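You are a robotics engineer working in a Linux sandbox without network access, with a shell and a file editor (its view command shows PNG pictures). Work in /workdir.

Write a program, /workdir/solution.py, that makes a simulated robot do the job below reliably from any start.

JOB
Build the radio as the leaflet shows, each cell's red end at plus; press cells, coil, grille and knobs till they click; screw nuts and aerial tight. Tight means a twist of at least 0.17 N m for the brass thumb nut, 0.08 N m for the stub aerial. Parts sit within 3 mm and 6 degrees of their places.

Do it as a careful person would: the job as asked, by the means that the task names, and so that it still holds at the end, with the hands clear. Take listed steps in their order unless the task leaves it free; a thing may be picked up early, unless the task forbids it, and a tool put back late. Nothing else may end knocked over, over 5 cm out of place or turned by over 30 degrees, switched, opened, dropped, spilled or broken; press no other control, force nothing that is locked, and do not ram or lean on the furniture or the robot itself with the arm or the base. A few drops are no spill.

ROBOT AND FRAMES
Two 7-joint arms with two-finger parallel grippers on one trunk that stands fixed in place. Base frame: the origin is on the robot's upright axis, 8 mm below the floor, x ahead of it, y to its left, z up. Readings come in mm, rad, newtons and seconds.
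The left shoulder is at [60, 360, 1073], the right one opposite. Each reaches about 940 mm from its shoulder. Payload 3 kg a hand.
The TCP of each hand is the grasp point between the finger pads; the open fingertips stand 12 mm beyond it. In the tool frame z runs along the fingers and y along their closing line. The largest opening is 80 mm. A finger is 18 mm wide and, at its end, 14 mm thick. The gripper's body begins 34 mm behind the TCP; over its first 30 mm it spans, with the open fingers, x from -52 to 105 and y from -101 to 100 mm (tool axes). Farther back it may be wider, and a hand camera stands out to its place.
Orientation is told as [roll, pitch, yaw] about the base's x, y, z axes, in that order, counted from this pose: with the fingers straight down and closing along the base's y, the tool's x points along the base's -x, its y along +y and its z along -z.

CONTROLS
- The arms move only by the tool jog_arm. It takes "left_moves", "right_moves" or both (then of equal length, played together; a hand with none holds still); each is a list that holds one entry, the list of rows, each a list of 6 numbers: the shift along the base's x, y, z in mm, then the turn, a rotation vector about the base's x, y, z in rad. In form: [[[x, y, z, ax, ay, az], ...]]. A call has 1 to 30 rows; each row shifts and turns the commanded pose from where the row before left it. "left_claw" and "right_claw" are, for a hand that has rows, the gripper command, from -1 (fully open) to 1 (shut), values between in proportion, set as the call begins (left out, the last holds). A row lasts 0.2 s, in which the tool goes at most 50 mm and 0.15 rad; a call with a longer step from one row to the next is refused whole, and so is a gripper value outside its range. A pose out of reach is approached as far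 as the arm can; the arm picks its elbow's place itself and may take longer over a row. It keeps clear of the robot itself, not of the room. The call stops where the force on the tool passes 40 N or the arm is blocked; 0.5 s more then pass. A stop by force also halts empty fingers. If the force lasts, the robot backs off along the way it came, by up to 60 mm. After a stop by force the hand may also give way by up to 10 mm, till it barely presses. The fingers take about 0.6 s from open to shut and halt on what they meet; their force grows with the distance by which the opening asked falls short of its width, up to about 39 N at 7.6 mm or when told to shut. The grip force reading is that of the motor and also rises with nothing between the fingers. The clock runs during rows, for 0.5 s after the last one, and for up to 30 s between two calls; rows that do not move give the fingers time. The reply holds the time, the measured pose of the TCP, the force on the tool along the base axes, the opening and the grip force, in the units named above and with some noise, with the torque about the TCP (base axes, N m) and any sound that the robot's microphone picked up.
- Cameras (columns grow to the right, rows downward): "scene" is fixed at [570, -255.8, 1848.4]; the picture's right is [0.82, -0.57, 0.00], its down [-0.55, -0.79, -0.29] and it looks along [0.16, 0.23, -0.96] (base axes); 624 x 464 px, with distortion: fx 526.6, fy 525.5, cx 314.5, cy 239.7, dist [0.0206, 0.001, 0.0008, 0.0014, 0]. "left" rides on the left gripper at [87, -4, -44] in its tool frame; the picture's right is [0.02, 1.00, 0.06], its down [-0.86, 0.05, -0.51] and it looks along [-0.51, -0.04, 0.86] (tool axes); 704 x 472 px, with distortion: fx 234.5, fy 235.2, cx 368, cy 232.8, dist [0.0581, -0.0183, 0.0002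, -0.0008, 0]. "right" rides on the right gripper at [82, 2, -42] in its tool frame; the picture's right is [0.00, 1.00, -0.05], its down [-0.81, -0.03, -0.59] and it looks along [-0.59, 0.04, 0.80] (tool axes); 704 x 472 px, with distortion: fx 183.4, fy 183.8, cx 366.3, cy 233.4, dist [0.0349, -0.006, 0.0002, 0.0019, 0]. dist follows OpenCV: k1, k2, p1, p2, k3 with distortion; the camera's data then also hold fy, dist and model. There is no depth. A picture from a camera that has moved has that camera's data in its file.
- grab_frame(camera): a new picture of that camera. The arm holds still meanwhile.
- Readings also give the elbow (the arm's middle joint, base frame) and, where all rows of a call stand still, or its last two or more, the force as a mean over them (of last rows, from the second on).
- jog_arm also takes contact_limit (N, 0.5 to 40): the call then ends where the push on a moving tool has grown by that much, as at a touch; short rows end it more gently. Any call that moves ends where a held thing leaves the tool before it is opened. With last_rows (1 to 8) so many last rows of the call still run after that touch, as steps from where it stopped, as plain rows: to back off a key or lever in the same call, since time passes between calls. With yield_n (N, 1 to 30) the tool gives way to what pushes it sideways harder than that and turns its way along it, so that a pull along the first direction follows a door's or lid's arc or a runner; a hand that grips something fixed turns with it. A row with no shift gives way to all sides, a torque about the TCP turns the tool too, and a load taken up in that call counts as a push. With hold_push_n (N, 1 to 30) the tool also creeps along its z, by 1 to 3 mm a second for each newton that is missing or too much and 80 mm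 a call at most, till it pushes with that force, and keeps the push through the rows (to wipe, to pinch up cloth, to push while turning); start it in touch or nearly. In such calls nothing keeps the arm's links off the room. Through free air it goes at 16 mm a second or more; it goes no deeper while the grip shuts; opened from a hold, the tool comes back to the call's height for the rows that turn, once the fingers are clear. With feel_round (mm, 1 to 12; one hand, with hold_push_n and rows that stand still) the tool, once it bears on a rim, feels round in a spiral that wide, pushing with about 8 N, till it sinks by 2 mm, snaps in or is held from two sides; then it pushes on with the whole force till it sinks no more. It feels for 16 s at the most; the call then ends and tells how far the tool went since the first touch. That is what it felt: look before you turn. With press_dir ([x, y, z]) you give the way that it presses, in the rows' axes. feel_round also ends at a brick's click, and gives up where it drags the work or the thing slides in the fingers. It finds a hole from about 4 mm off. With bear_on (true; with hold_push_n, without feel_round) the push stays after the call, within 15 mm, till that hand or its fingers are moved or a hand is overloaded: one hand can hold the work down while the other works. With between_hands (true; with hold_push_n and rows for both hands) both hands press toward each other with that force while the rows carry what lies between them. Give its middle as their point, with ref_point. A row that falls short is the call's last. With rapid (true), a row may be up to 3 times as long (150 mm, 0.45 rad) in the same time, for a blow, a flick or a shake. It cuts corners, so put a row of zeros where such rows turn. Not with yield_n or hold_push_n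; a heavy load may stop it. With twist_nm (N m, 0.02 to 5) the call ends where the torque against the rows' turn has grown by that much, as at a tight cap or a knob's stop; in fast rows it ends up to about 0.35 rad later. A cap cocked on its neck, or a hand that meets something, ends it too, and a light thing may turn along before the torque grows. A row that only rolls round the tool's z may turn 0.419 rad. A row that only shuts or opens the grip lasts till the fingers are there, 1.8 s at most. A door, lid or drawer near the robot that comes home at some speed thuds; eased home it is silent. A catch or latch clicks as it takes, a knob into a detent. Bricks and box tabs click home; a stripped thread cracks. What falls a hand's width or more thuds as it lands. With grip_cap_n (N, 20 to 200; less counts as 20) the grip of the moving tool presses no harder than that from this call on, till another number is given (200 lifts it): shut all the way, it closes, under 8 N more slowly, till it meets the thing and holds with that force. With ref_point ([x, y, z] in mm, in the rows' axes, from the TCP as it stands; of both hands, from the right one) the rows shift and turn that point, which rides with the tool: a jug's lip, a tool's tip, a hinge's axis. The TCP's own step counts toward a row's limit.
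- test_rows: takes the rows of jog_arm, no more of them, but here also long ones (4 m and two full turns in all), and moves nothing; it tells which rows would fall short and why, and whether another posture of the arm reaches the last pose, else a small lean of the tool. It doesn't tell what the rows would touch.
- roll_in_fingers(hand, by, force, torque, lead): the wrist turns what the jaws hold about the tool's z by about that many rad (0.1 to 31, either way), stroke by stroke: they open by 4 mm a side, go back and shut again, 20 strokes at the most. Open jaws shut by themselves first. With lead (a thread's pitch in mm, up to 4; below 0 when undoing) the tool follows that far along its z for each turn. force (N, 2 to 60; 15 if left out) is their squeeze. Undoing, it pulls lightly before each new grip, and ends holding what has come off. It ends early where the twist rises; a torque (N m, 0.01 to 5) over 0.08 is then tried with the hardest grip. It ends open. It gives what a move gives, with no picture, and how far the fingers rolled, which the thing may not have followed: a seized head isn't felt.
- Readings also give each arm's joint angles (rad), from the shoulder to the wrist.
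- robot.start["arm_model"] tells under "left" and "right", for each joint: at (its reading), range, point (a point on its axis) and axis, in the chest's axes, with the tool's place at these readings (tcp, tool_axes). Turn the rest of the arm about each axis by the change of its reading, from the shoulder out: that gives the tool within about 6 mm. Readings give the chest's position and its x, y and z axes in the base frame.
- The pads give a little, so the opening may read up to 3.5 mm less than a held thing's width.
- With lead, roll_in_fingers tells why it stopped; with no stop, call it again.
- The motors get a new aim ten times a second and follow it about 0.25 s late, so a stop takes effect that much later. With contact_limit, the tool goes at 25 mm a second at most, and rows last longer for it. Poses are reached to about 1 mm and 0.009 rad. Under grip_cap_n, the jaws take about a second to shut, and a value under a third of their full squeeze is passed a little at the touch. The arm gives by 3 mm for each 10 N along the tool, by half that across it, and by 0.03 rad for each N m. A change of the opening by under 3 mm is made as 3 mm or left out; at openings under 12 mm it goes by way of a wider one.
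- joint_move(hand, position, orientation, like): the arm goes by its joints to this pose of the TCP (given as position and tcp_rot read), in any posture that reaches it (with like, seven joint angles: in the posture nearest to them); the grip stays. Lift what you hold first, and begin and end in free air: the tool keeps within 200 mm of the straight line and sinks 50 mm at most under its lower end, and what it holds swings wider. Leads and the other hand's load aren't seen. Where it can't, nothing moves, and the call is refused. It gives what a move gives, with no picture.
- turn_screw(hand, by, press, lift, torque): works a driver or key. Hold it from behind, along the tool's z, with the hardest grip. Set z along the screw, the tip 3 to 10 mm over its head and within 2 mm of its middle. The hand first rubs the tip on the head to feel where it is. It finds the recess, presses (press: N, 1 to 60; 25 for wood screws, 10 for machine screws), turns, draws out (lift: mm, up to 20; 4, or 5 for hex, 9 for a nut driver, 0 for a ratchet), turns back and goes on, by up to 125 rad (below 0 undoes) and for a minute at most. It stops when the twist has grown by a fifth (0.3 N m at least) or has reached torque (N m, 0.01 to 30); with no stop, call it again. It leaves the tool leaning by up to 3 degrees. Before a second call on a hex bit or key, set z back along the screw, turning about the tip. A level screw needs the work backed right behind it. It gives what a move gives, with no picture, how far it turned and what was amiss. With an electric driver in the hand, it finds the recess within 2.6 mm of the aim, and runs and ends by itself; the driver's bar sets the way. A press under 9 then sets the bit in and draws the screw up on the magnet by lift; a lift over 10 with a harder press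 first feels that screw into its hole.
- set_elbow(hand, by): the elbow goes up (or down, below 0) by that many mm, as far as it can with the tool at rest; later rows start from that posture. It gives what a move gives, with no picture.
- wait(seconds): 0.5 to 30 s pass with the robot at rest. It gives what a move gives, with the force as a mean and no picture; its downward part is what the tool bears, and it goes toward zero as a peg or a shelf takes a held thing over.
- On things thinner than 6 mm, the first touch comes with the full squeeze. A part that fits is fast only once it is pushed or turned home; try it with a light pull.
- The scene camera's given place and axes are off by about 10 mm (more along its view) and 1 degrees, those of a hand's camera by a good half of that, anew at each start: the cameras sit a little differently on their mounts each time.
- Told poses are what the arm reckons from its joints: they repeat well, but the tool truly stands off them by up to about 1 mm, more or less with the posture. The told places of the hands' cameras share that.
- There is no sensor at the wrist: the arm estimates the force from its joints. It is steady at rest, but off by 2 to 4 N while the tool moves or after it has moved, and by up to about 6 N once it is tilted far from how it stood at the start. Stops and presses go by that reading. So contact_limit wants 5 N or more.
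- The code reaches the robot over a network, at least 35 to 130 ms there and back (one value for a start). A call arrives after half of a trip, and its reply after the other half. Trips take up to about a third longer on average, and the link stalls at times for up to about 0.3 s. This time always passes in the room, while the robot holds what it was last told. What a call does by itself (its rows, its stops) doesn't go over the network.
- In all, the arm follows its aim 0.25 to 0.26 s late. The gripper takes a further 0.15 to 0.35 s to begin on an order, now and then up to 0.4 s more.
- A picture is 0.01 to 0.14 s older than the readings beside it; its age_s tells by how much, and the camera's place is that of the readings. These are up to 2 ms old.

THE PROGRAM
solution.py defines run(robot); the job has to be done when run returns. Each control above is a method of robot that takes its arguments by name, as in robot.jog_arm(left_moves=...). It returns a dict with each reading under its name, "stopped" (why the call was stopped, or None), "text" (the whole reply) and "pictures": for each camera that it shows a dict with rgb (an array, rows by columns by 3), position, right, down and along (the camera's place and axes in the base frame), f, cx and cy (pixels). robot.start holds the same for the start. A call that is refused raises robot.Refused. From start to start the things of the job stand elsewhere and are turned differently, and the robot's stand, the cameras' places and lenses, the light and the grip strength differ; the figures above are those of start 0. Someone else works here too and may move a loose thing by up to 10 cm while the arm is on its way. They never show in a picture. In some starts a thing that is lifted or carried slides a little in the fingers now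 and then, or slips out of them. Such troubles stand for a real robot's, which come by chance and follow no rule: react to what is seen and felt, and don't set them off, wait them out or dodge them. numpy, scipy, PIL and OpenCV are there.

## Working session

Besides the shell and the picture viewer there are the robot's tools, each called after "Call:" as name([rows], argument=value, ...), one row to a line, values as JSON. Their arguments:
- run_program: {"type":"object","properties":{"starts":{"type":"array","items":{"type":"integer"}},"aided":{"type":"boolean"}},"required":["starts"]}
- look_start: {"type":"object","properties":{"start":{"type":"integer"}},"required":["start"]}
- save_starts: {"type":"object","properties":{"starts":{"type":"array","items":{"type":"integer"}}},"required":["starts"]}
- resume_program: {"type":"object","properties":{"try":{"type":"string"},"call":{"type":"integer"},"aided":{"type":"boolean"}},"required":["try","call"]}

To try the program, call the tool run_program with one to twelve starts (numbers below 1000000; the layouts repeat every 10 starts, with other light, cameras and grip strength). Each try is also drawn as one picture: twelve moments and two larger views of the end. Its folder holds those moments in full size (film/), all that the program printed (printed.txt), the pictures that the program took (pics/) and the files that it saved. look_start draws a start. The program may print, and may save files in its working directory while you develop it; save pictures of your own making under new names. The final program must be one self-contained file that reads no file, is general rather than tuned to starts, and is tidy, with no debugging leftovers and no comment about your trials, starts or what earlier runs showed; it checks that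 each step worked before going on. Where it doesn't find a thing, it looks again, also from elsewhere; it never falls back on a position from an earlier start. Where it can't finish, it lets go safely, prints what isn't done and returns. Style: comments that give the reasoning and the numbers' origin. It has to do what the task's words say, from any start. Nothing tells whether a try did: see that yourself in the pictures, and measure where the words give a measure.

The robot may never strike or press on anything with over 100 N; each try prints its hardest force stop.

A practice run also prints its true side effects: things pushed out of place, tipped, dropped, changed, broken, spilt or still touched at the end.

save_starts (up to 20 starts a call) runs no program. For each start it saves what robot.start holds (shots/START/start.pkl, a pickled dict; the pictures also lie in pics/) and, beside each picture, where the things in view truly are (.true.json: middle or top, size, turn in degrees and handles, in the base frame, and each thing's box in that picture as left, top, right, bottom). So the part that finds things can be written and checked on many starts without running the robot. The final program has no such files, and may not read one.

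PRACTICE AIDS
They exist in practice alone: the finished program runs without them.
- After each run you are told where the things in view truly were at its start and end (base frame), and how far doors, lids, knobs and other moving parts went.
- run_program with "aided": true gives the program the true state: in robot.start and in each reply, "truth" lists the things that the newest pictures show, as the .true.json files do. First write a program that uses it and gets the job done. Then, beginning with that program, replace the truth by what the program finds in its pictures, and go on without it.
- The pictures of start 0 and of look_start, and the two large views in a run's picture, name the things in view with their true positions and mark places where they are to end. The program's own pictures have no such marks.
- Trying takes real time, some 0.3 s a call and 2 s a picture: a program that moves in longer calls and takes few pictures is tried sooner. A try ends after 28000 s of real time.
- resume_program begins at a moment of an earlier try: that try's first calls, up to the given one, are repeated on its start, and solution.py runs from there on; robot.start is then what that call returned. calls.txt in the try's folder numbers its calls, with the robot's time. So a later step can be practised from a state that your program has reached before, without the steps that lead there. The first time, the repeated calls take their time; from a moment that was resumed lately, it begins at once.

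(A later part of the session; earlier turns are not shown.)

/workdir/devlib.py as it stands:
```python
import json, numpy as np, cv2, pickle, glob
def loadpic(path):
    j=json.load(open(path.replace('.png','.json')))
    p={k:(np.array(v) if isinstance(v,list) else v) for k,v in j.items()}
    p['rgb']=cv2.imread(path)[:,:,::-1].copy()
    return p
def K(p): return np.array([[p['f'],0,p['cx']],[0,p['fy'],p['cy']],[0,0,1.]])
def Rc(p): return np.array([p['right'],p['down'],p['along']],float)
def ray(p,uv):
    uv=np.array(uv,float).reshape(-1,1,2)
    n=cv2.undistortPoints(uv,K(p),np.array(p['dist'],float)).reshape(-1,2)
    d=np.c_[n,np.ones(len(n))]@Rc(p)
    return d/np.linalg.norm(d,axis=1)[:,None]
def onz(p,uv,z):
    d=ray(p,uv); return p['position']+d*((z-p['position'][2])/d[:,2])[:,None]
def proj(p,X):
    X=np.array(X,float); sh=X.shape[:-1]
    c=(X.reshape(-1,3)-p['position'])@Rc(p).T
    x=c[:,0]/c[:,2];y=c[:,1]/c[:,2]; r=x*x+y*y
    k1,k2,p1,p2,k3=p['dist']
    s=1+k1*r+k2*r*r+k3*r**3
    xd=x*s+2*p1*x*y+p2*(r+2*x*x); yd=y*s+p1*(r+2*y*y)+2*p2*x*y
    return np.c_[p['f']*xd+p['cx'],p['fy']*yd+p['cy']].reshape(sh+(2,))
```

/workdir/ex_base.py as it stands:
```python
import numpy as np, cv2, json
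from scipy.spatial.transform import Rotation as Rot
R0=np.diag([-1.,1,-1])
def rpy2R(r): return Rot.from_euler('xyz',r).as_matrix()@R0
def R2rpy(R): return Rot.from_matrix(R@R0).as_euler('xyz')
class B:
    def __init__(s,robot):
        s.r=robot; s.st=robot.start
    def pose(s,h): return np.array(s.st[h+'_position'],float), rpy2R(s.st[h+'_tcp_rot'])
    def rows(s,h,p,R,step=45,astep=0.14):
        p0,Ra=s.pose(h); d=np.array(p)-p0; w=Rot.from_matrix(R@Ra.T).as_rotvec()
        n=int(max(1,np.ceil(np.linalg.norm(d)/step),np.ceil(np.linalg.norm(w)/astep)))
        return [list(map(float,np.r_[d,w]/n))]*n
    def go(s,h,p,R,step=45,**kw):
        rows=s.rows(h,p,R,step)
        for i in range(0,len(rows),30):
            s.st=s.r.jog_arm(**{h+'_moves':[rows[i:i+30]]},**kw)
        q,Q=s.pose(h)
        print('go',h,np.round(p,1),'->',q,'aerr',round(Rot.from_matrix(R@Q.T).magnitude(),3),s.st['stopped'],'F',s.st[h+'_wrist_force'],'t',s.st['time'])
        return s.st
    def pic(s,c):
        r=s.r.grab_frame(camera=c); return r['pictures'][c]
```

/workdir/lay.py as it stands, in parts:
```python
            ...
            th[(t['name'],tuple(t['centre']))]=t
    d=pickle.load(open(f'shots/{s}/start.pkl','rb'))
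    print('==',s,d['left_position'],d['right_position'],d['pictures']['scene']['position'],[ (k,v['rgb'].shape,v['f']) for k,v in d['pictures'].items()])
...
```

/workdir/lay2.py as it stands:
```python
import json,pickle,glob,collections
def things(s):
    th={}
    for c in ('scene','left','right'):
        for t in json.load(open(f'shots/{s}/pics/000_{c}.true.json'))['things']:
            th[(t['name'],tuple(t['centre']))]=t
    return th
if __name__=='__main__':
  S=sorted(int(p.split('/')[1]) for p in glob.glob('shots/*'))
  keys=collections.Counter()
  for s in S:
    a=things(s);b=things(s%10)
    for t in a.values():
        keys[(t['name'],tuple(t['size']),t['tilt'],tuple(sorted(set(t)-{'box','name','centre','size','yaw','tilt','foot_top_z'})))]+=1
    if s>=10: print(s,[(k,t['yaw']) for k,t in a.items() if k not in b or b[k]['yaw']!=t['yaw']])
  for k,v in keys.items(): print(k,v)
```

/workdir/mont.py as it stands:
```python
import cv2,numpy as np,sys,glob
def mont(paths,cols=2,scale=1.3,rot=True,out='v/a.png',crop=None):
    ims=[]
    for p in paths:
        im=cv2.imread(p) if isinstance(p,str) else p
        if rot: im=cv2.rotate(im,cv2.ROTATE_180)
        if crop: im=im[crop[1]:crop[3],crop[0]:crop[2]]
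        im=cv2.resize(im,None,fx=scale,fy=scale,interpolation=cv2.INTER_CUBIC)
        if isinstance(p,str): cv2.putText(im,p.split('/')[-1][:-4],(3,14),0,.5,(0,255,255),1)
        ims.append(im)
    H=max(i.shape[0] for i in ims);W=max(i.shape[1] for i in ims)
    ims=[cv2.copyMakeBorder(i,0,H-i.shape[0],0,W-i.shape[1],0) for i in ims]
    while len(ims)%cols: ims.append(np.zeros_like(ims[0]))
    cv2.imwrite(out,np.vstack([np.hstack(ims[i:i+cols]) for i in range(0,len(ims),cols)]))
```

Call:
save_starts(starts=[120,231,342,453,564,675,786,897,908,1019,20020,30131,40242,50353,60464,70575,80686,90797,100808,510919])

```text
shots/120: start.pkl, pics/000_scene.true.json, pics/000_right.true.json, pics/000_left.true.json
shots/231: start.pkl, pics/000_scene.true.json, pics/000_right.true.json, pics/000_left.true.json
shots/342: start.pkl, pics/000_scene.true.json, pics/000_right.true.json, pics/000_left.true.json
shots/453: start.pkl, pics/000_scene.true.json, pics/000_right.true.json, pics/000_left.true.json
shots/564: start.pkl, pics/000_scene.true.json, pics/000_right.true.json, pics/000_left.true.json
shots/675: start.pkl, pics/000_scene.true.json, pics/000_right.true.json, pics/000_left.true.json
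shots/786: start.pkl, pics/000_scene.true.json, pics/000_right.true.json, pics/000_left.true.json
shots/897: start.pkl, pics/000_scene.true.json, pics/000_right.true.json, pics/000_left.true.json
shots/908: start.pkl, pics/000_scene.true.json, pics/000_right.true.json, pics/000_left.true.json
shots/1019: start.pkl, pics/000_scene.true.json, pics/000_right.true.json, pics/000_left.true.json
shots/20020: start.pkl, pics/000_scene.true.json, pics/000_right.true.json, pics/000_left.true.json
shots/30131: start.pkl, pics/000_scene.true.json, pics/000_right.true.json, pics/000_left.true.json
shots/40242: start.pkl, pics/000_scene.true.json, pics/000_right.true.json, pics/000_left.true.json
shots/50353: start.pkl, pics/000_scene.true.json, pics/000_right.true.json, pics/000_left.true.json
shots/60464: start.pkl, pics/000_scene.true.json, pics/000_right.true.json, pics/000_left.true.json
shots/70575: start.pkl, pics/000_scene.true.json, pics/000_right.true.json, pics/000_left.true.json
shots/80686: start.pkl, pics/000_scene.true.json, pics/000_right.true.json, pics/000_left.true.json
shots/90797: start.pkl, pics/000_scene.true.json, pics/000_right.true.json, pics/000_left.true.json
shots/100808: start.pkl, pics/000_scene.true.json, pics/000_right.true.json, pics/000_left.true.json
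shots/510919: start.pkl, pics/000_scene.true.json, pics/000_right.true.json, pics/000_left.true.json
```

```bash
cd /workdir; python3 lay2.py | tail -18; python3 - <<'E'
from devlib import *; from lay2 import things; from mont import mont
import glob
S=sorted(int(p.split('/')[1]) for p in glob.glob('shots/*'))
out=[]
for s in S:
    t=[t for t in things(s).values() if t['name']=='radio back shell'][0]
    p=loadpic(f'shots/{s}/pics/000_scene.png')
    a=np.radians(t['yaw']); u=np.array([np.cos(a),np.sin(a),0]); v=np.array([-np.sin(a),np.cos(a),0])
    gx,gy=np.meshgrid(np.arange(-140,140,1.2),np.arange(90,-90,-1.2))
    X=np.array([t['centre'][0],t['centre'][1],t['foot_top_z'][0]+5])+gx[...,None]*u+gy[...,None]*v
    m=proj(p,X).astype(np.float32)
    im=cv2.remap(p['rgb'][:,:,::-1],m[...,0],m[...,1],cv2.INTER_CUBIC)
    cv2.putText(im,str(s),(3,14),0,.5,(0,255,255),1)
    out.append(im)
mont(out,8,1,rot=False)
# camera variation
for s in S:
    d=pickle.load(open(f'shots/{s}/start.pkl','rb'))
    r=[]
    for h in ('left','right'):
        p=d['pictures'][h]; R0=np.diag([-1.,1,-1])
        r.append(f"{np.round(R0@(p['position']-d[h+'_position'])).astype(int)} {np.round(R0@p['along'],2)} f{p['f']:.0f} {p['model']} k{p['dist'][0]:.2f} {p['rgb'].shape[:2]}")
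    if s<10 or s>20000: print(s,*r)
E
```

```text
510919 [(('blue radio board', (929.0, 292.0, 761.0)), 63.0), (('copper aerial coil', (605.0, 84.0, 744.0)), -84.0), (('black speaker grille', (862.0, 200.0, 744.0)), -62.0), (('red radio knob', (637.0, -178.0, 745.0)), -79.0), (('white radio knob', (705.0, 253.0, 745.0)), -116.0), (('teal block battery', (687.0, -515.0, 760.0)), -125.0)]
('radio back shell', (240.0, 140.0, 57.0), 0, ()) 40
('red choke', (28.0, 24.0, 27.0), 0, ()) 40
('round radio speaker', (56.0, 56.0, 29.0), 0, ()) 40
('blue radio board', (56.0, 40.0, 50.0), 0, ()) 40
('green radio board', (56.0, 40.0, 50.0), 0, ()) 40
('radio front shell', (240.0, 140.0, 44.0), 0, ()) 40
('copper aerial coil', (52.0, 15.0, 15.0), 0, ()) 40
('purple laptop cell', (65.0, 17.0, 17.0), 0, ()) 80
('brass thumb nut', (25.0, 25.0, 15.0), 0, ()) 80
('black speaker grille', (56.0, 56.0, 16.0), 0, ()) 40
('red radio knob', (24.0, 24.0, 18.0), 0, ()) 40
('white radio knob', (32.0, 32.0, 18.0), 0, ()) 40
('stub aerial', (23.0, 23.0, 70.0), 0, ()) 40
('porcelain lamp holder', (40.0, 40.0, 30.0), 0, ()) 11
('teal block battery', (26.0, 17.0, 48.0), 0, ()) 17
('green screwdriver', (150.0, 24.0, 24.0), 0, ()) 6
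('round silver motor', (32.0, 32.0, 53.0), 0, ()) 1
0 [ 87  -3 -44] [-0.51 -0.04  0.86] f234 radial k0.06 (472, 704) [ 83   1 -43] [-0.59  0.04  0.81] f183 radial k0.03 (472, 704)
1 [ 89   7 -42] [-0.49 -0.07  0.87] f187 radial k-0.00 (472, 704) [ 84  -4 -42] [-0.63 -0.03  0.78] f221 radial k0.06 (472, 704)
2 [ 89   0 -41] [-0.54  0.03  0.84] f205 radial k0.02 (472, 704) [ 86  -1 -48] [-0.59  0.02  0.81] f232 radial k0.02 (472, 704)
3 [ 84   6 -42] [-0.57  0.05  0.82] f217 radial k0.02 (472, 704) [ 89   6 -43] [-0.63  0.05  0.78] f213 radial k0.04 (472, 704)
4 [ 89  -4 -42] [-0.51 -0.04  0.86] f215 radial k0.00 (472, 704) [ 91   2 -44] [-0.52  0.06  0.85] f208 radial k0.02 (472, 704)
5 [ 84   4 -43] [-0.53 -0.04  0.85] f247 radial k0.06 (472, 704) [ 92  -4 -45] [-0.63  0.06  0.77] f251 radial k0.04 (472, 704)
6 [ 84   1 -42] [-0.5  -0.03  0.87] f261 radial k0.02 (472, 704) [ 95   0 -47] [-0.52 -0.06  0.85] f234 radial k-0.00 (472, 704)
7 [ 91  -4 -43] [-0.51 -0.05  0.86] f291 radial k0.05 (472, 704) [ 88   0 -42] [-0.61 -0.03  0.79] f231 radial k0.01 (472, 704)
8 [ 85   6 -40] [-0.54  0.02  0.84] f226 radial k-0.01 (472, 704) [ 88   2 -43] [-0.56  0.06  0.83] f213 radial k-0.01 (472, 704)
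9 [ 86   3 -42] [-0.53  0.05  0.85] f238 radial k0.06 (472, 704) [ 88  -4 -45] [-0.56 -0.02  0.83] f206 radial k-0.01 (472, 704)
20020 [ 85  -4 -44] [-0.62  0.05  0.78] f277 radial k-0.00 (472, 704) [ 88   5 -43] [-0.61  0.02  0.79] f290 radial k0.03 (472, 704)
30131 [ 83   3 -42] [-0.61 -0.06  0.79] f297 radial k0.04 (472, 704) [ 85  -4 -45] [-0.55  0.    0.84] f217 radial k0.02 (472, 704)
40242 [ 82   3 -42] [-0.55  0.01  0.84] f203 radial k0.03 (472, 704) [ 84  -5 -44] [-0.62 -0.03  0.78] f207 radial k0.05 (472, 704)
50353 [ 83   1 -43] [-0.54 -0.01  0.84] f207 radial k0.05 (472, 704) [ 90   2 -44] [-0.56 -0.03  0.83] f214 radial k0.00 (472, 704)
60464 [ 90  -4 -43] [-0.51  0.    0.86] f217 radial k-0.00 (472, 704) [ 85   2 -42] [-0.57  0.02  0.82] f223 radial k0.03 (472, 704)
70575 [ 86  -1 -40] [-0.52  0.06  0.85] f178 radial k0.02 (472, 704) [ 93   3 -46] [-0.61  0.05  0.79] f272 radial k-0.00 (472, 704)
80686 [ 88  -4 -46] [-0.56 -0.04  0.83] f209 radial k0.03 (472, 704) [ 84  -4 -43] [-0.52  0.    0.85] f190 radial k-0.01 (472, 704)
90797 [ 89   4 -43] [-0.57 -0.06  0.82] f205 radial k0.03 (472, 704) [ 92  -2 -44] [-0.59 -0.02  0.8 ] f170 radial k0.03 (472, 704)
100808 [ 93  -1 -44] [-0.54  0.03  0.84] f209 radial k0.02 (472, 704) [ 94   1 -46] [-0.58 -0.06  0.82] f199 radial k0.06 (472, 704)
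510919 [ 86   4 -40] [-0.55 -0.07  0.83] f226 radial k0.01 (472, 704) [ 91   3 -42] [-0.5   0.    0.87] f193 radial k0.00 (472, 704)
```

View /workdir/v/a.png

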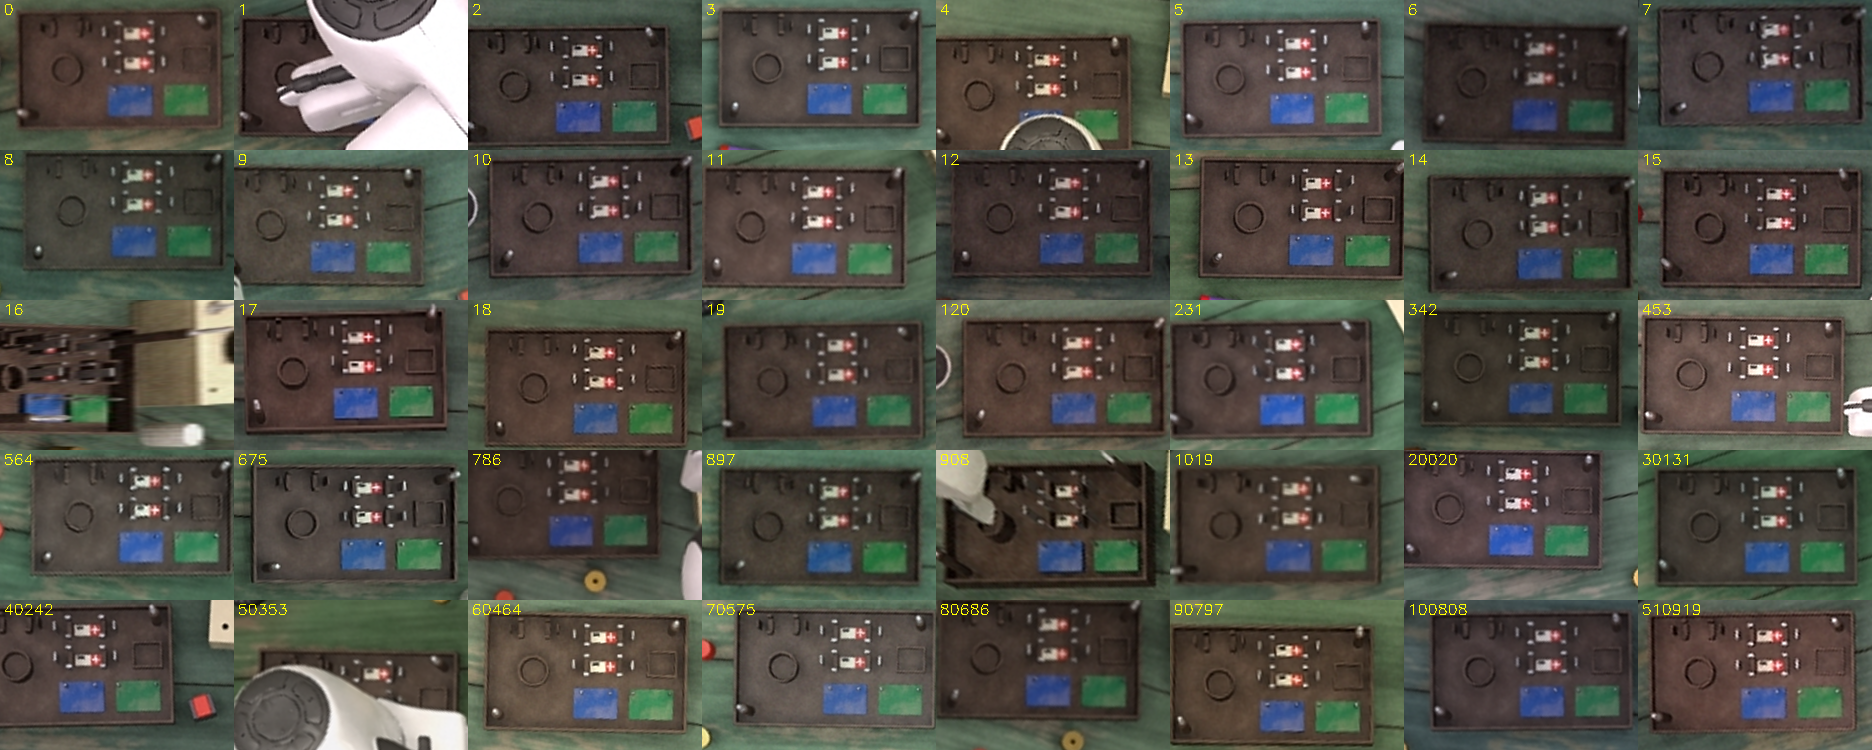

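```bash
cd /workdir; cat > ba0.py <<'E'
from devlib import *
from scipy.optimize import least_squares
from scipy.spatial.transform import Rotation as Rot
P={n:loadpic(f'runs/004_start10/pics/{n}_right.png') for n in ('004','007','009','012','014','016','021','023')}
off={'004':(0,0),'007':(952,0),'009':(0,544),'012':(952,544),'014':(0,0),'016':(952,0),'021':(0,544),'023':(952,544)}
def uv(n,x,y):
    x=(x-off[n][0]+.5)/1.7-.5+80; y=(y-off[n][1]+.5)/1.7-.5+80
    return (703-x,471-y)
O={
'rim-+':{'004':(137,130),'007':(1146,183),'009':(555,677),'012':(1540,568)},
'rim++':{'004':(740,108),'007':(1650,168),'014':(324,69)},
'rim+-':{'004':(888,512),'014':(137,266)},
'rim--':{'004':(11,536),'009':(330,681),'012':(1229,576)},
'b-+':{'004':(397,339),'007':(1354,327),'009':(400,807),'012':(1339,798)},
'b++':{'004':(550,336),'007':(1506,325),'009':(391,906),'012':(1335,944)},
'b+-':{'004':(564,452),'007':(1527,425),'009':(293,908),'012':(1227,947)},
'b--':{'004':(395,456),'007':(1346,429),'009':(320,808),'012':(1244,799)},
'g-+':{'004':(593,333),'007':(1548,322),'009':(385,942),'012':(1333,993)},
'g++':{'004':(755,330),'007':(1712,320),'014':(201,175)},
'g+-':{'004':(790,448),'007':(1773,422),'014':(140,246)},
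'g--':{'004':(612,450),'007':(1581,424),'009':(278,943),'012':(1217,996)},
'pegb-':{'004':(422,352),'007':(1378,326),'009':(385,808),'012':(1320,813)},
'pegb+':{'004':(529,350),'007':(1482,324),'009':(375,871),'012':(1313,913)},
'pegg-':{'004':(614,346),'007':(1567,320),'009':(364,938),'012':(1309,1009)},
'pegg+':{'004':(760,342),'007':(1712,317),'014':(177,174)},
'plus1':{'004':(515,266),'007':(1465,278),'009':(461,887),'012':(1414,915)},
'plus2':{'004':(506,184),'007':(1458,223),'009':(553,885),'012':(1518,913)},
'plate1-':{'004':(391,250),'007':(1353,243),'009':(458,776),'012':(1408,775)},
'plate1+':{'004':(600,242),'007':(1541,237),'009':(464,917),'012':(1417,1001)},
'plate2-':{'004':(393,160),'007':(1359,190),'009':(541,774),'012':(1512,772)},
'plate2+':{'004':(582,153),'007':(1521,184),'009':(580,916),'012':(1546,999)},
'clip1--':{'004':(437,284),'007':(1395,271),'009':(432,807),'012':(1377,821)},
'clip1-+':{'004':(435,225),'007':(1394,233),'009':(486,806),'012':(1443,819)},
'clip1+-':{'004':(556,279),'007':(1505,267),'009':(430,885),'012':(1378,944)},
'clip1++':{'004':(548,219),'007':(1494,230),'009':(495,884),'012':(1452,943)},
'clip2--':{'004':(435,191),'007':(1394,212),'009':(519,805),'012':(1482,818)},
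'clip2-+':{'004':(433,143),'007':(1394,183),'009':(574,803),'012':(1550,816)},
'clip2++':{'004':(536,137),'007':(1480,180),'009':(599,882),'012':(1573,941)},
'ringtop':{'004':(252,288),'007':(1222,279),'009':(440,731),'012':(1383,677)},
'frame-+':{'004':(627,207),'007':(1567,230),'009':(531,997)},
'frame--':{'004':(645,289),'007':(1594,282),'009':(428,1000),'012':(1380,1072)},
'frame+-':{'004':(754,286),'007':(1696,279)},
'frame++':{'004':(729,203),'007':(1660,227)},
'stud+':{'004':(770,55),'009':(726,1049)},
'post+':{'004':(738,98),'007':(1643,130)},
'stud-':{'009':(339,629),'012':(1240,545)},
'post-':{'004':(15,464),'007':(972,365),'009':(344,653),'012':(1246,557)},
'cplate-':{'004':(193,156),'007':(1189,192),'009':(531,688),'012':(1505,607)},
'cplate+':{'004':(341,149),'007':(1316,187),'012':(1523,722)},
'cclip-+':{'004':(232,139),'012':(1531,637)},
'cclip--':{'004':(224,182),'012':(1481,641)},
'cclip++':{'004':(313,137),'012':(1546,698)},
'cclip+-':{'004':(310,179),'012':(1488,703)},
'F-+':{'021':(223,748),'023':(1175,719)},
'F++':{'021':(664,736),'023':(1591,707),'016':(1514,105)},
'F+-':{'021':(841,996),'023':(1689,963),'016':(1452,168)},
'F--':{'021':(58,1009),'023':(1074,971),'016':(1173,123)},
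'Fh--':{'021':(143,954),'023':(1134,925),'016':(1206,118)},
'Fh++':{'021':(640,756),'023':(1565,731),'016':(1487,109)},
'Fk1':{'021':(472,906),'023':(1404,884),'016':(1329,128)},
'Fk2':{'021':(654,903),'023':(1556,881),'016':(1408,138)},
'Fsp':{'021':(297,842),'023':(1252,820),'016':(1286,108)},
'Fae':{'021':(247,768),'023':(1199,741),'016':(1289,92)},
'Fd--':{'021':(384,795),'023':(1327,782),'016':(1326,91)},
'Fd+-':{'021':(591,791),'023':(1513,778),'016':(1425,97)},
'Fd-+':{'021':(389,764),'023':(1331,747)},
'Fd++':{'021':(582,760),'023':(1508,743)},
}
def cor(p,d):
    q=dict(p);R=Rc(p);Rn=Rot.from_rotvec(d[3:]).as_matrix().T@R
    q['position']=p['position']+R.T@d[:3];q['right'],q['down'],q['along']=Rn;return q
def tri(Q,o):
    A=np.zeros((3,3));b=np.zeros(3)
    for n,xy in o.items():
        r=ray(Q[n],uv(n,*xy))[0];M=np.eye(3)-np.outer(r,r);A+=M;b+=M@Q[n]['position']
    return np.linalg.solve(A,b)
def res(d):
    Q={n:cor(p,d) for n,p in P.items()};r=[]
    for k,o in O.items():
        X=tri(Q,o)
        for n,xy in o.items(): r+=list(proj(Q[n],X)-uv(n,*xy))
    return np.array(r)
if __name__=='__main__':
  s=least_squares(res,np.zeros(6),loss='soft_l1',x_scale=[1,1,1,.01,.01,.01]);print(s.x,res(np.zeros(6)).std(),s.fun.std())
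  Q={n:cor(p,s.x) for n,p in P.items()}
  X={k:tri(Q,o) for k,o in O.items()}
  for pre,c,yaw in (('',(747,-40,737),-104),('F',(901,-325,737),-118)):
    a=np.radians(yaw);R=Rot.from_euler('z',a).as_matrix()
    for k in X:
        if k.startswith('F')==(pre=='F'): print(k,np.round(R.T@(X[k]-c),1),end='; ')
E
python3 ba0.py
```

```text
[-5.14577651e+00  4.10551941e+00 -1.15677077e+00 -5.26306642e-03
 -4.21752207e-03 -4.63728517e-03] 4.235097717719017 0.6500202157896507
rim-+ [-124.5   69.1   13.8]; rim++ [118.8  67.1  16.9]; rim+- [118.7 -68.7  17.7]; rim-- [-121.7  -72.8   16. ]; b-+ [-14.5 -19.1   8. ]; b++ [ 38.  -18.3   7.4]; b+- [ 38.  -54.2   7. ]; b-- [-14.2 -55.4   8.1]; g-+ [ 52.4 -18.2   8.3]; g++ [103.6 -19.   11.7]; g+- [103.5 -54.    9.2]; g-- [ 52.6 -54.4   8.4]; pegb- [ -5.6 -24.6  15.4]; pegb+ [ 28.8 -24.5  15.7]; pegg- [ 55.9 -23.8  16.2]; pegg+ [ 99.7 -23.9  17. ]; plus1 [28.   8.   4.7]; plus2 [27.7 43.1  5.4]; plate1- [-15.4   7.2  24.7]; plate1+ [53.9  8.2 24.7]; plate2- [-15.8  42.7  24.8]; plate2+ [53.4 43.7 24.5]; clip1-- [-0.2 -3.8 20.7]; clip1-+ [-0.8 18.5 20.2]; clip1+- [39.  -3.1 21. ]; clip1++ [38.7 19.1 20.4]; clip2-- [-0.7 31.8 20.7]; clip2-+ [-1.2 53.9 20.6]; clip2++ [38.1 54.4 20.7]; ringtop [-64.4  -1.9  15.8]; frame-+ [71.4 28.  11. ]; frame-- [72.3 -2.9 10.7]; frame+- [104.9  -4.9  14.9]; frame++ [108.1  28.4  11.3]; stud+ [100.9  53.1  56.8]; post+ [98.4 48.5 44.5]; stud- [-81.6 -48.1  62.9]; post- [-102.3  -54.5   41.8]; cplate- [-92.7  48.6  22.7]; cplate+ [-36.1  49.3  23.1]; cclip-+ [-81.1  59.2  18.2]; cclip-- [-80.2  38.9  18.4]; cclip++ [-49.9  60.4  18. ]; cclip+- [-47.3  38.2  20.9]; F-+ [-120.1   64.4   33.2]; F++ [118.3  68.6  30.5]; F+- [122.4 -68.4  26.2]; F-- [-123.3  -70.8   27. ]; Fh-- [-104.4  -53.1   28.7]; Fh++ [101.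   52.5  29.4]; Fk1 [ 10.6 -37.   29.3]; Fk2 [ 76.9 -36.3  29.6]; Fsp [-64.   -1.3  28.4]; Fae [-104.4   51.2   28.8]; Fd-- [-25.5   9.9  43.7]; Fd+- [64.3 11.2 43.7]; Fd-+ [-25.   29.5  46.2]; Fd++ [64.  30.8 44.6]; 
```

```bash
cd /workdir
cat ex_base.py > solution.py; cat >> solution.py <<'E'
def show(r,h,tag=''):
    print(tag,r['time'],r[h+'_position'],r[h+'_tcp_rot'],'F',r[h+'_wrist_force'],'op',r[h+'_opening'],r['stopped'],[k for k in r if not k.startswith(('left_','right_','chest','left j','right j')) and k not in('text','time','stopped','pictures')])
def run(robot):
    b=B(robot); D=np.radians
    h='right'
    for row,n in (([20,0,-20,0,0,0],3),([0,0,0,0,0,0],1),([0.4,0,0,0,0,0],1),([0,0.4,0,0,0,0],1),([0,0,-0.4,0,0,0],1),([0,45,0,0,0,0.14],3),([0,-45,0,0,0,-0.14],3),([-20,0,20,0,0,0],3)):
        r=robot.jog_arm(right_moves=[[row]*n]); show(r,h,str(row))
        r=robot.wait(seconds=0.5); show(r,h,'   w')
    r=robot.wait(seconds=2); show(r,h,'   w'); b.st=r
    # gripper pictures
    b.go('right',(600,-120,1000),rpy2R([0,0,0]))
    def leftlook(target,dist,elev,az):
        pic=robot.start['pictures']['left']
        p0=np.array(robot.start['left_position']);R0_=rpy2R(robot.start['left_tcp_rot'])
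        ct=R0_.T@(pic['position']-p0)
        R=rpy2R([0,elev-D(52),az])
        d=np.array([np.cos(az)*np.cos(elev),np.sin(az)*np.cos(elev),-np.sin(elev)])
        b.go('left',np.array(target)-dist*d-R@ct,R); b.st=robot.wait(seconds=.5); b.pic('left')
    leftlook((600,-120,1030),270,D(0),D(-90))
    for yaw in (0.8,1.571,-0.8,-1.571):
        b.go('right',(600,-120,1000),rpy2R([0,0,yaw])); b.st=robot.wait(seconds=.5); b.pic('left'); show(b.st,'right')
    b.st=robot.jog_arm(right_moves=[[[0]*6]*4],right_claw=-0.3); b.pic('left'); show(b.st,'right'); b.pic('right')
    b.go('right',(600,-120,1000),rpy2R([0,0,0]))
    for c in (0.3,0.7,1):
        b.st=robot.jog_arm(right_moves=[[[0]*6]],right_claw=c); show(b.st,'right'); b.pic('right')
    b.go('left',(600,330,1000),rpy2R([0,0,0]))
    # drag the front shell
    b.st=robot.jog_arm(right_moves=[[[0]*6]],right_claw=-0.5)
    R=rpy2R([0,-0.4,D(-10)])
    b.go('right',(862,-304,830),R); b.go('right',(862,-304,787),R)
    r=robot.jog_arm(right_moves=[[[0,0,-2,0,0,0]]*10],contact_limit=6); show(r,h,'touch')
    r=robot.jog_arm(right_moves=[[[0]*6]*3+[[-2,-2,0,0,0,0]]*20],hold_push_n=6,press_dir=[0,0,-1]); show(r,h,'drag'); print(r['text'])
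    b.st=r; p,R=b.pose(h); b.go(h,p+[0,0,80],R); b.pic(h)
    # drag the back shell by its near wall
    b.go(h,(700,-60,900),rpy2R([0,0,D(76)]),right_claw=0.3)
    b.go(h,(681,-24,758),rpy2R([0,0,D(76)]),step=15)
    b.st=robot.jog_arm(right_moves=[[[0]*6]],right_claw=1); show(b.st,'right'); b.pic('right')
    r=robot.jog_arm(right_moves=[[[-5,0,0,0,0,0]]*18]); show(r,h,'drag')
    b.st=robot.jog_arm(right_moves=[[[0]*6]],right_claw=0.3); show(b.st,'right')
    p,R=b.pose(h); b.go(h,p+[0,0,150],R); b.pic(h); b.pic('scene')
E
```

```text
(no output)
```

Call:
run_program(starts=[10])

```text
start 10: the program ran to its end; ended at 77 s after 60 calls; force stops 0; side effects: none; picture: runs/006_start10/film.png
truly, at the start (base frame, mm): radio back shell middle [747.0, -40.0, 766.0], turned -104.0 degrees; red choke middle [652.0, -223.0, 751.0], turned 122.0 degrees; round radio speaker middle [793.0, 118.0, 752.0], turned -81.0 degrees; blue radio board middle [784.0, 282.0, 762.0], turned -101.0 degrees; green radio board middle [846.0, 207.0, 762.0], turned -83.0 degrees; radio front shell middle [901.0, -325.0, 759.0], turned -118.0 degrees; copper aerial coil middle [645.0, 253.0, 745.0], turned -68.0 degrees; purple laptop cell middle [600.0, 155.0, 746.0], turned -112.0 degrees; purple laptop cell middle [675.0, 170.0, 746.0], turned -102.0 degrees; brass thumb nut middle [629.0, -186.0, 745.0], turned -92.0 degrees; brass thumb nut middle [594.0, -290.0, 745.0], turned -104.0 degrees; black speaker grille middle [906.0, 108.0, 745.0], turned -114.0 degrees; red radio knob middle [736.0, 136.0, 746.0], turned -97.0 degrees; white radio knob middle [766.0, -273.0, 746.0], turned -51.0 degrees; stub aerial middle [658.0, -370.0, 772.0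], turned -116.0 degrees
truly, at the end (base frame, mm): radio back shell middle [659.0, -40.0, 766.0], turned -104.0 degrees; red choke middle [652.0, -223.0, 751.0], turned 122.0 degrees; round radio speaker middle [793.0, 118.0, 752.0], turned -81.0 degrees; blue radio board middle [784.0, 282.0, 762.0], turned -101.0 degrees; green radio board middle [846.0, 207.0, 762.0], turned -83.0 degrees; radio front shell middle [865.0, -359.0, 759.0], turned -117.0 degrees; copper aerial coil middle [645.0, 253.0, 745.0], turned -68.0 degrees; purple laptop cell middle [600.0, 155.0, 746.0], turned -112.0 degrees; purple laptop cell middle [675.0, 170.0, 746.0], turned -102.0 degrees; brass thumb nut middle [629.0, -186.0, 745.0], turned -92.0 degrees; brass thumb nut middle [594.0, -290.0, 745.0], turned -104.0 degrees; black speaker grille middle [906.0, 108.0, 745.0], turned -114.0 degrees; red radio knob middle [736.0, 136.0, 746.0], turned -97.0 degrees; white radio knob middle [766.0, -273.0, 746.0], turned -51.0 degrees; stub aerial middle [658.0, -370.0, 772.0], turned -116.0 degrees; porcelain lamp holder middle [831.0, 492.0, 752.0], turned -66.0 degrees
 40.0 [600.1, -120.4, 1000.1] [0.003, 0.003, -1.573] F [0.9, -1.1, -1.2] op 51.9 None []
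go right [ 600 -120 1000] -> [ 600.  -120.3 1000.6] aerr 0.007 None F [0.6, -1.0, -0.6] t 43.0
 44.3 [600.2, -120.5, 1000.5] [0.0, 0.0, 0.004] F [0.2, -0.9, -0.8] op 28.0 None []
 45.3 [600.2, -120.5, 1000.5] [0.0, 0.0, 0.004] F [0.3, -0.8, -0.8] op 12.0 None []
 46.5 [600.2, -120.5, 1000.5] [0.0, 0.0, 0.004] F [0.2, -0.9, -0.9] op 0.0 None []
go left [ 600  330 1000] -> [ 600.   329.9 1000.1] aerr 0.008 None F [0.7, -1.1, -0.6] t 49.8
go right [ 862 -304  830] -> [ 861.8 -304.1  829.5] aerr 0.003 None F [-1.0, 0.7, -2.9] t 53.6
go right [ 862 -304  787] -> [ 863.4 -303.1  790.3] aerr 0.006 None F [-0.1, 0.3, -1.9] t 54.4
touch 56.2 [862.6, -304.0, 781.2] [0.002, -0.401, -0.176] F [0.2, -0.4, -2.6] op 59.8 stopped in row 7 (right hand): the force on the tool changed by as much as was asked; the commanded pose now lies on the row's line, as far along as the tool got ['stopped in row 7 (right hand)']
drag 61.4 [823.5, -343.0, 781.2] [0.0, -0.407, -0.175] F [1.9, 1.5, 5.9] op 59.6 None []
time: 61.4
left_position: [599.8, 330.2, 1000.5]
left_tcp_rot: [-0.003, 0.004, 0.0]
left_wrist_force: [-3.0, -1.0, 1.9]
left_ft_torque: [-0.01, -0.41, 0.41]
left_opening: 79.9
left_grip_force: 0.1
left_joint angles: [0.239, 0.063, -0.185, 2.183, 0.019, 0.899, 0.042]
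left_elbow: [162.3, 350.9, 1383.1]
right_position: [823.5, -343.0, 781.2]
right_tcp_rot: [0.0, -0.407, -0.175]
right_wrist_force: [1.9, 1.5, 5.9]
right_ft_torque: [0.16, 0.07, 0.01]
right_opening: 59.6
right_grip_force: 0.1
right_joint angles: [0.058, 0.941, -0.049, 1.546, -0.173, 0.26, 0.37]
right_elbow: [363.9, -346.0, 1192.1]
right joints allow a turn about the tool's z of: [2.443, -4.538]
chest position: [-0.2, 0.2, 1072.9]
chest axes: [[1.0, 0.0, 0.0002], [0.0, 1.0, -0.0001], [-0.0002, 0.0001, 1.0]]
go right [ 823.5 -343.   861.2] -> [ 821.5 -344.2  855.5] aerr 0.007 None F [0.4, -1.2, -2.7] t 62.5
go right [700 -60 900] -> [701.2 -60.2 899.4] aerr 0.0 None F [-0.3, -2.0, -1.1] t 65.5
go right [681 -24 758] -> [680.5 -23.  758.7] aerr 0.002 None F [-0.9, 0.3, -1.3] t 68.1
 69.3 [680.3, -23.1, 758.7] [0.0, -0.002, 1.33] F [-1.1, 0.3, -1.3] op 3.9 None []
drag 73.6 [592.2, -23.3, 759.7] [-0.001, -0.003, 1.325] F [5.8, -1.3, -0.6] op 3.9 None []
 75.2 [592.1, -23.2, 759.7] [-0.001, -0.003, 1.325] F [2.2, -0.7, -1.4] op 27.9 None []
go right [592.1 -23.2 909.7] -> [590.2 -23.4 908.6] aerr 0.0 None F [0.7, -0.7, -2.4] t 76.5
```

```bash
cd /workdir; head -32 runs/005_start10/printed.txt | cut -c1-200; ls runs/005_start10/pics/*.png | xargs -n1 basename | tr '\n' ' '
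```

```text
head: cannot open 'runs/005_start10/printed.txt' for reading: No such file or directory
ls: cannot access 'runs/005_start10/pics/*.png': No such file or directory
basename: missing operand
Try 'basename --help' for more information.
```

```bash
cd /workdir; ls runs; head -28 runs/006_start10/printed.txt | cut -c1-170; ls runs/006_start10/pics/*.png | xargs -n1 basename | tr '\n' ' '; python3 -c "
from mont import *
P=sorted(glob.glob('runs/006_start10/pics/*.png'))[3:]
mont(P[:5]+[P[8]],3,1.25,crop=(100,30,604,420))
"
```

```text
002_start1
003_start10
004_start10
006_start10
[20, 0, -20, 0, 0, 0] 1.2 [620.5, -212.0, 1015.8] [0.0, 0.002, 0.0] F [0.2, 0.5, -0.2] op 79.9 None []
   w 2.2 [620.1, -211.7, 1015.6] [0.0, 0.0, 0.002] F [0.6, 0.0, -0.2] op 79.9 None []
[0, 0, 0, 0, 0, 0] 3.0 [620.2, -211.8, 1015.6] [0.0, 0.0, 0.002] F [0.6, 0.0, -0.2] op 79.9 None []
   w 4.0 [620.1, -211.8, 1015.6] [0.0, 0.0, 0.002] F [0.6, 0.1, -0.2] op 79.9 None []
[0.4, 0, 0, 0, 0, 0] 4.8 [621.0, -210.9, 1015.5] [0.0, 0.0, 0.002] F [-0.3, 0.0, -0.3] op 79.9 None []
   w 5.9 [620.9, -211.0, 1015.5] [0.0, 0.0, 0.002] F [-0.3, 0.0, -0.3] op 79.9 None []
[0, 0.4, 0, 0, 0, 0] 6.6 [620.9, -211.0, 1015.5] [0.0, 0.0, 0.002] F [-0.3, 0.0, -0.3] op 79.9 None []
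   w 7.7 [620.9, -211.0, 1015.5] [0.0, 0.0, 0.002] F [-0.2, 0.0, -0.3] op 79.9 None []
[0, 0, -0.4, 0, 0, 0] 8.4 [620.9, -211.0, 1015.5] [0.0, 0.0, 0.002] F [-0.3, 0.0, -0.3] op 79.9 None []
   w 9.5 [621.0, -211.0, 1015.5] [0.0, 0.0, 0.002] F [-0.3, 0.0, -0.3] op 79.9 None []
[0, 45, 0, 0, 0, 0.14] 10.6 [620.7, -75.7, 1015.5] [-0.005, -0.002, 0.424] F [0.3, -0.9, -2.5] op 79.9 None []
   w 11.7 [620.5, -75.8, 1015.4] [-0.002, -0.003, 0.422] F [0.3, -0.5, -2.4] op 79.9 None []
[0, -45, 0, 0, 0, -0.14] 13.2 [620.4, -210.9, 1015.9] [0.0, 0.0, -0.004] F [-0.3, -0.3, -2.0] op 79.9 None []
   w 14.3 [620.4, -210.9, 1015.8] [-0.002, 0.0, -0.002] F [-0.3, -0.3, -2.0] op 79.9 None []
[-20, 0, 20, 0, 0, 0] 15.4 [560.2, -210.7, 1075.2] [-0.002, -0.001, -0.002] F [0.8, -1.0, -2.3] op 79.9 None []
   w 16.5 [560.6, -210.7, 1075.4] [-0.002, 0.0, -0.002] F [0.2, -1.1, -1.7] op 79.9 None []
   w 19.0 [560.6, -210.7, 1075.4] [-0.002, 0.0, -0.002] F [0.1, -1.1, -1.7] op 79.9 None []
go right [ 600 -120 1000] -> [ 599.8 -120.2 1000.7] aerr 0.005 None F [-0.1, -1.0, -1.2] t 20.2
go left [ 595.8   63.7 1074.6] -> [ 595.7   64.6 1074.9] aerr 0.002 None F [0.2, -2.1, -0.9] t 23.4
go right [ 600 -120 1000] -> [ 599.8 -120.3  999.5] aerr 0.007 None F [0.8, 1.1, -1.2] t 26.2
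 27.3 [599.8, -120.3, 999.5] [0.0, 0.002, 0.803] F [0.8, 1.1, -1.3] op 79.9 None []
go right [ 600 -120 1000] -> [ 599.9 -120.1 1000.4] aerr 0.004 None F [0.1, -0.6, -1.7] t 29.1
 30.2 [599.9, -120.1, 1000.5] [0.004, 0.0, 1.569] F [0.2, -0.6, -1.8] op 79.9 None []
go right [ 600 -120 1000] -> [ 600.  -120.3 1000.1] aerr 0.006 None F [-0.3, -2.3, -0.2] t 34.2
 35.2 [600.0, -120.3, 1000.1] [-0.003, -0.005, -0.794] F [-0.3, -2.3, -0.2] op 79.9 None []
go right [ 600 -120 1000] -> [ 599.9 -119.8 1000.4] aerr 0.009 None F [0.7, -1.2, -0.8] t 37.1
 38.1 [600.1, -120.4, 1000.1] [0.003, 0.003, -1.573] F [1.0, -1.1, -1.2] op 79.9 None []
 40.0 [600.1, -120.4, 1000.1] [0.003, 0.003, -1.573] F [0.9, -1.1, -1.2] op 51.9 None []
000_left.png 000_right.png 000_scene.png 025_left.png 028_left.png 032_left.png 036_left.png 039_left.png 041_left.png 042_right.png 046_right.png 048_right.png 050_right.png 061_right.png 066_right.png 071_right.png 072_scene.png 
```

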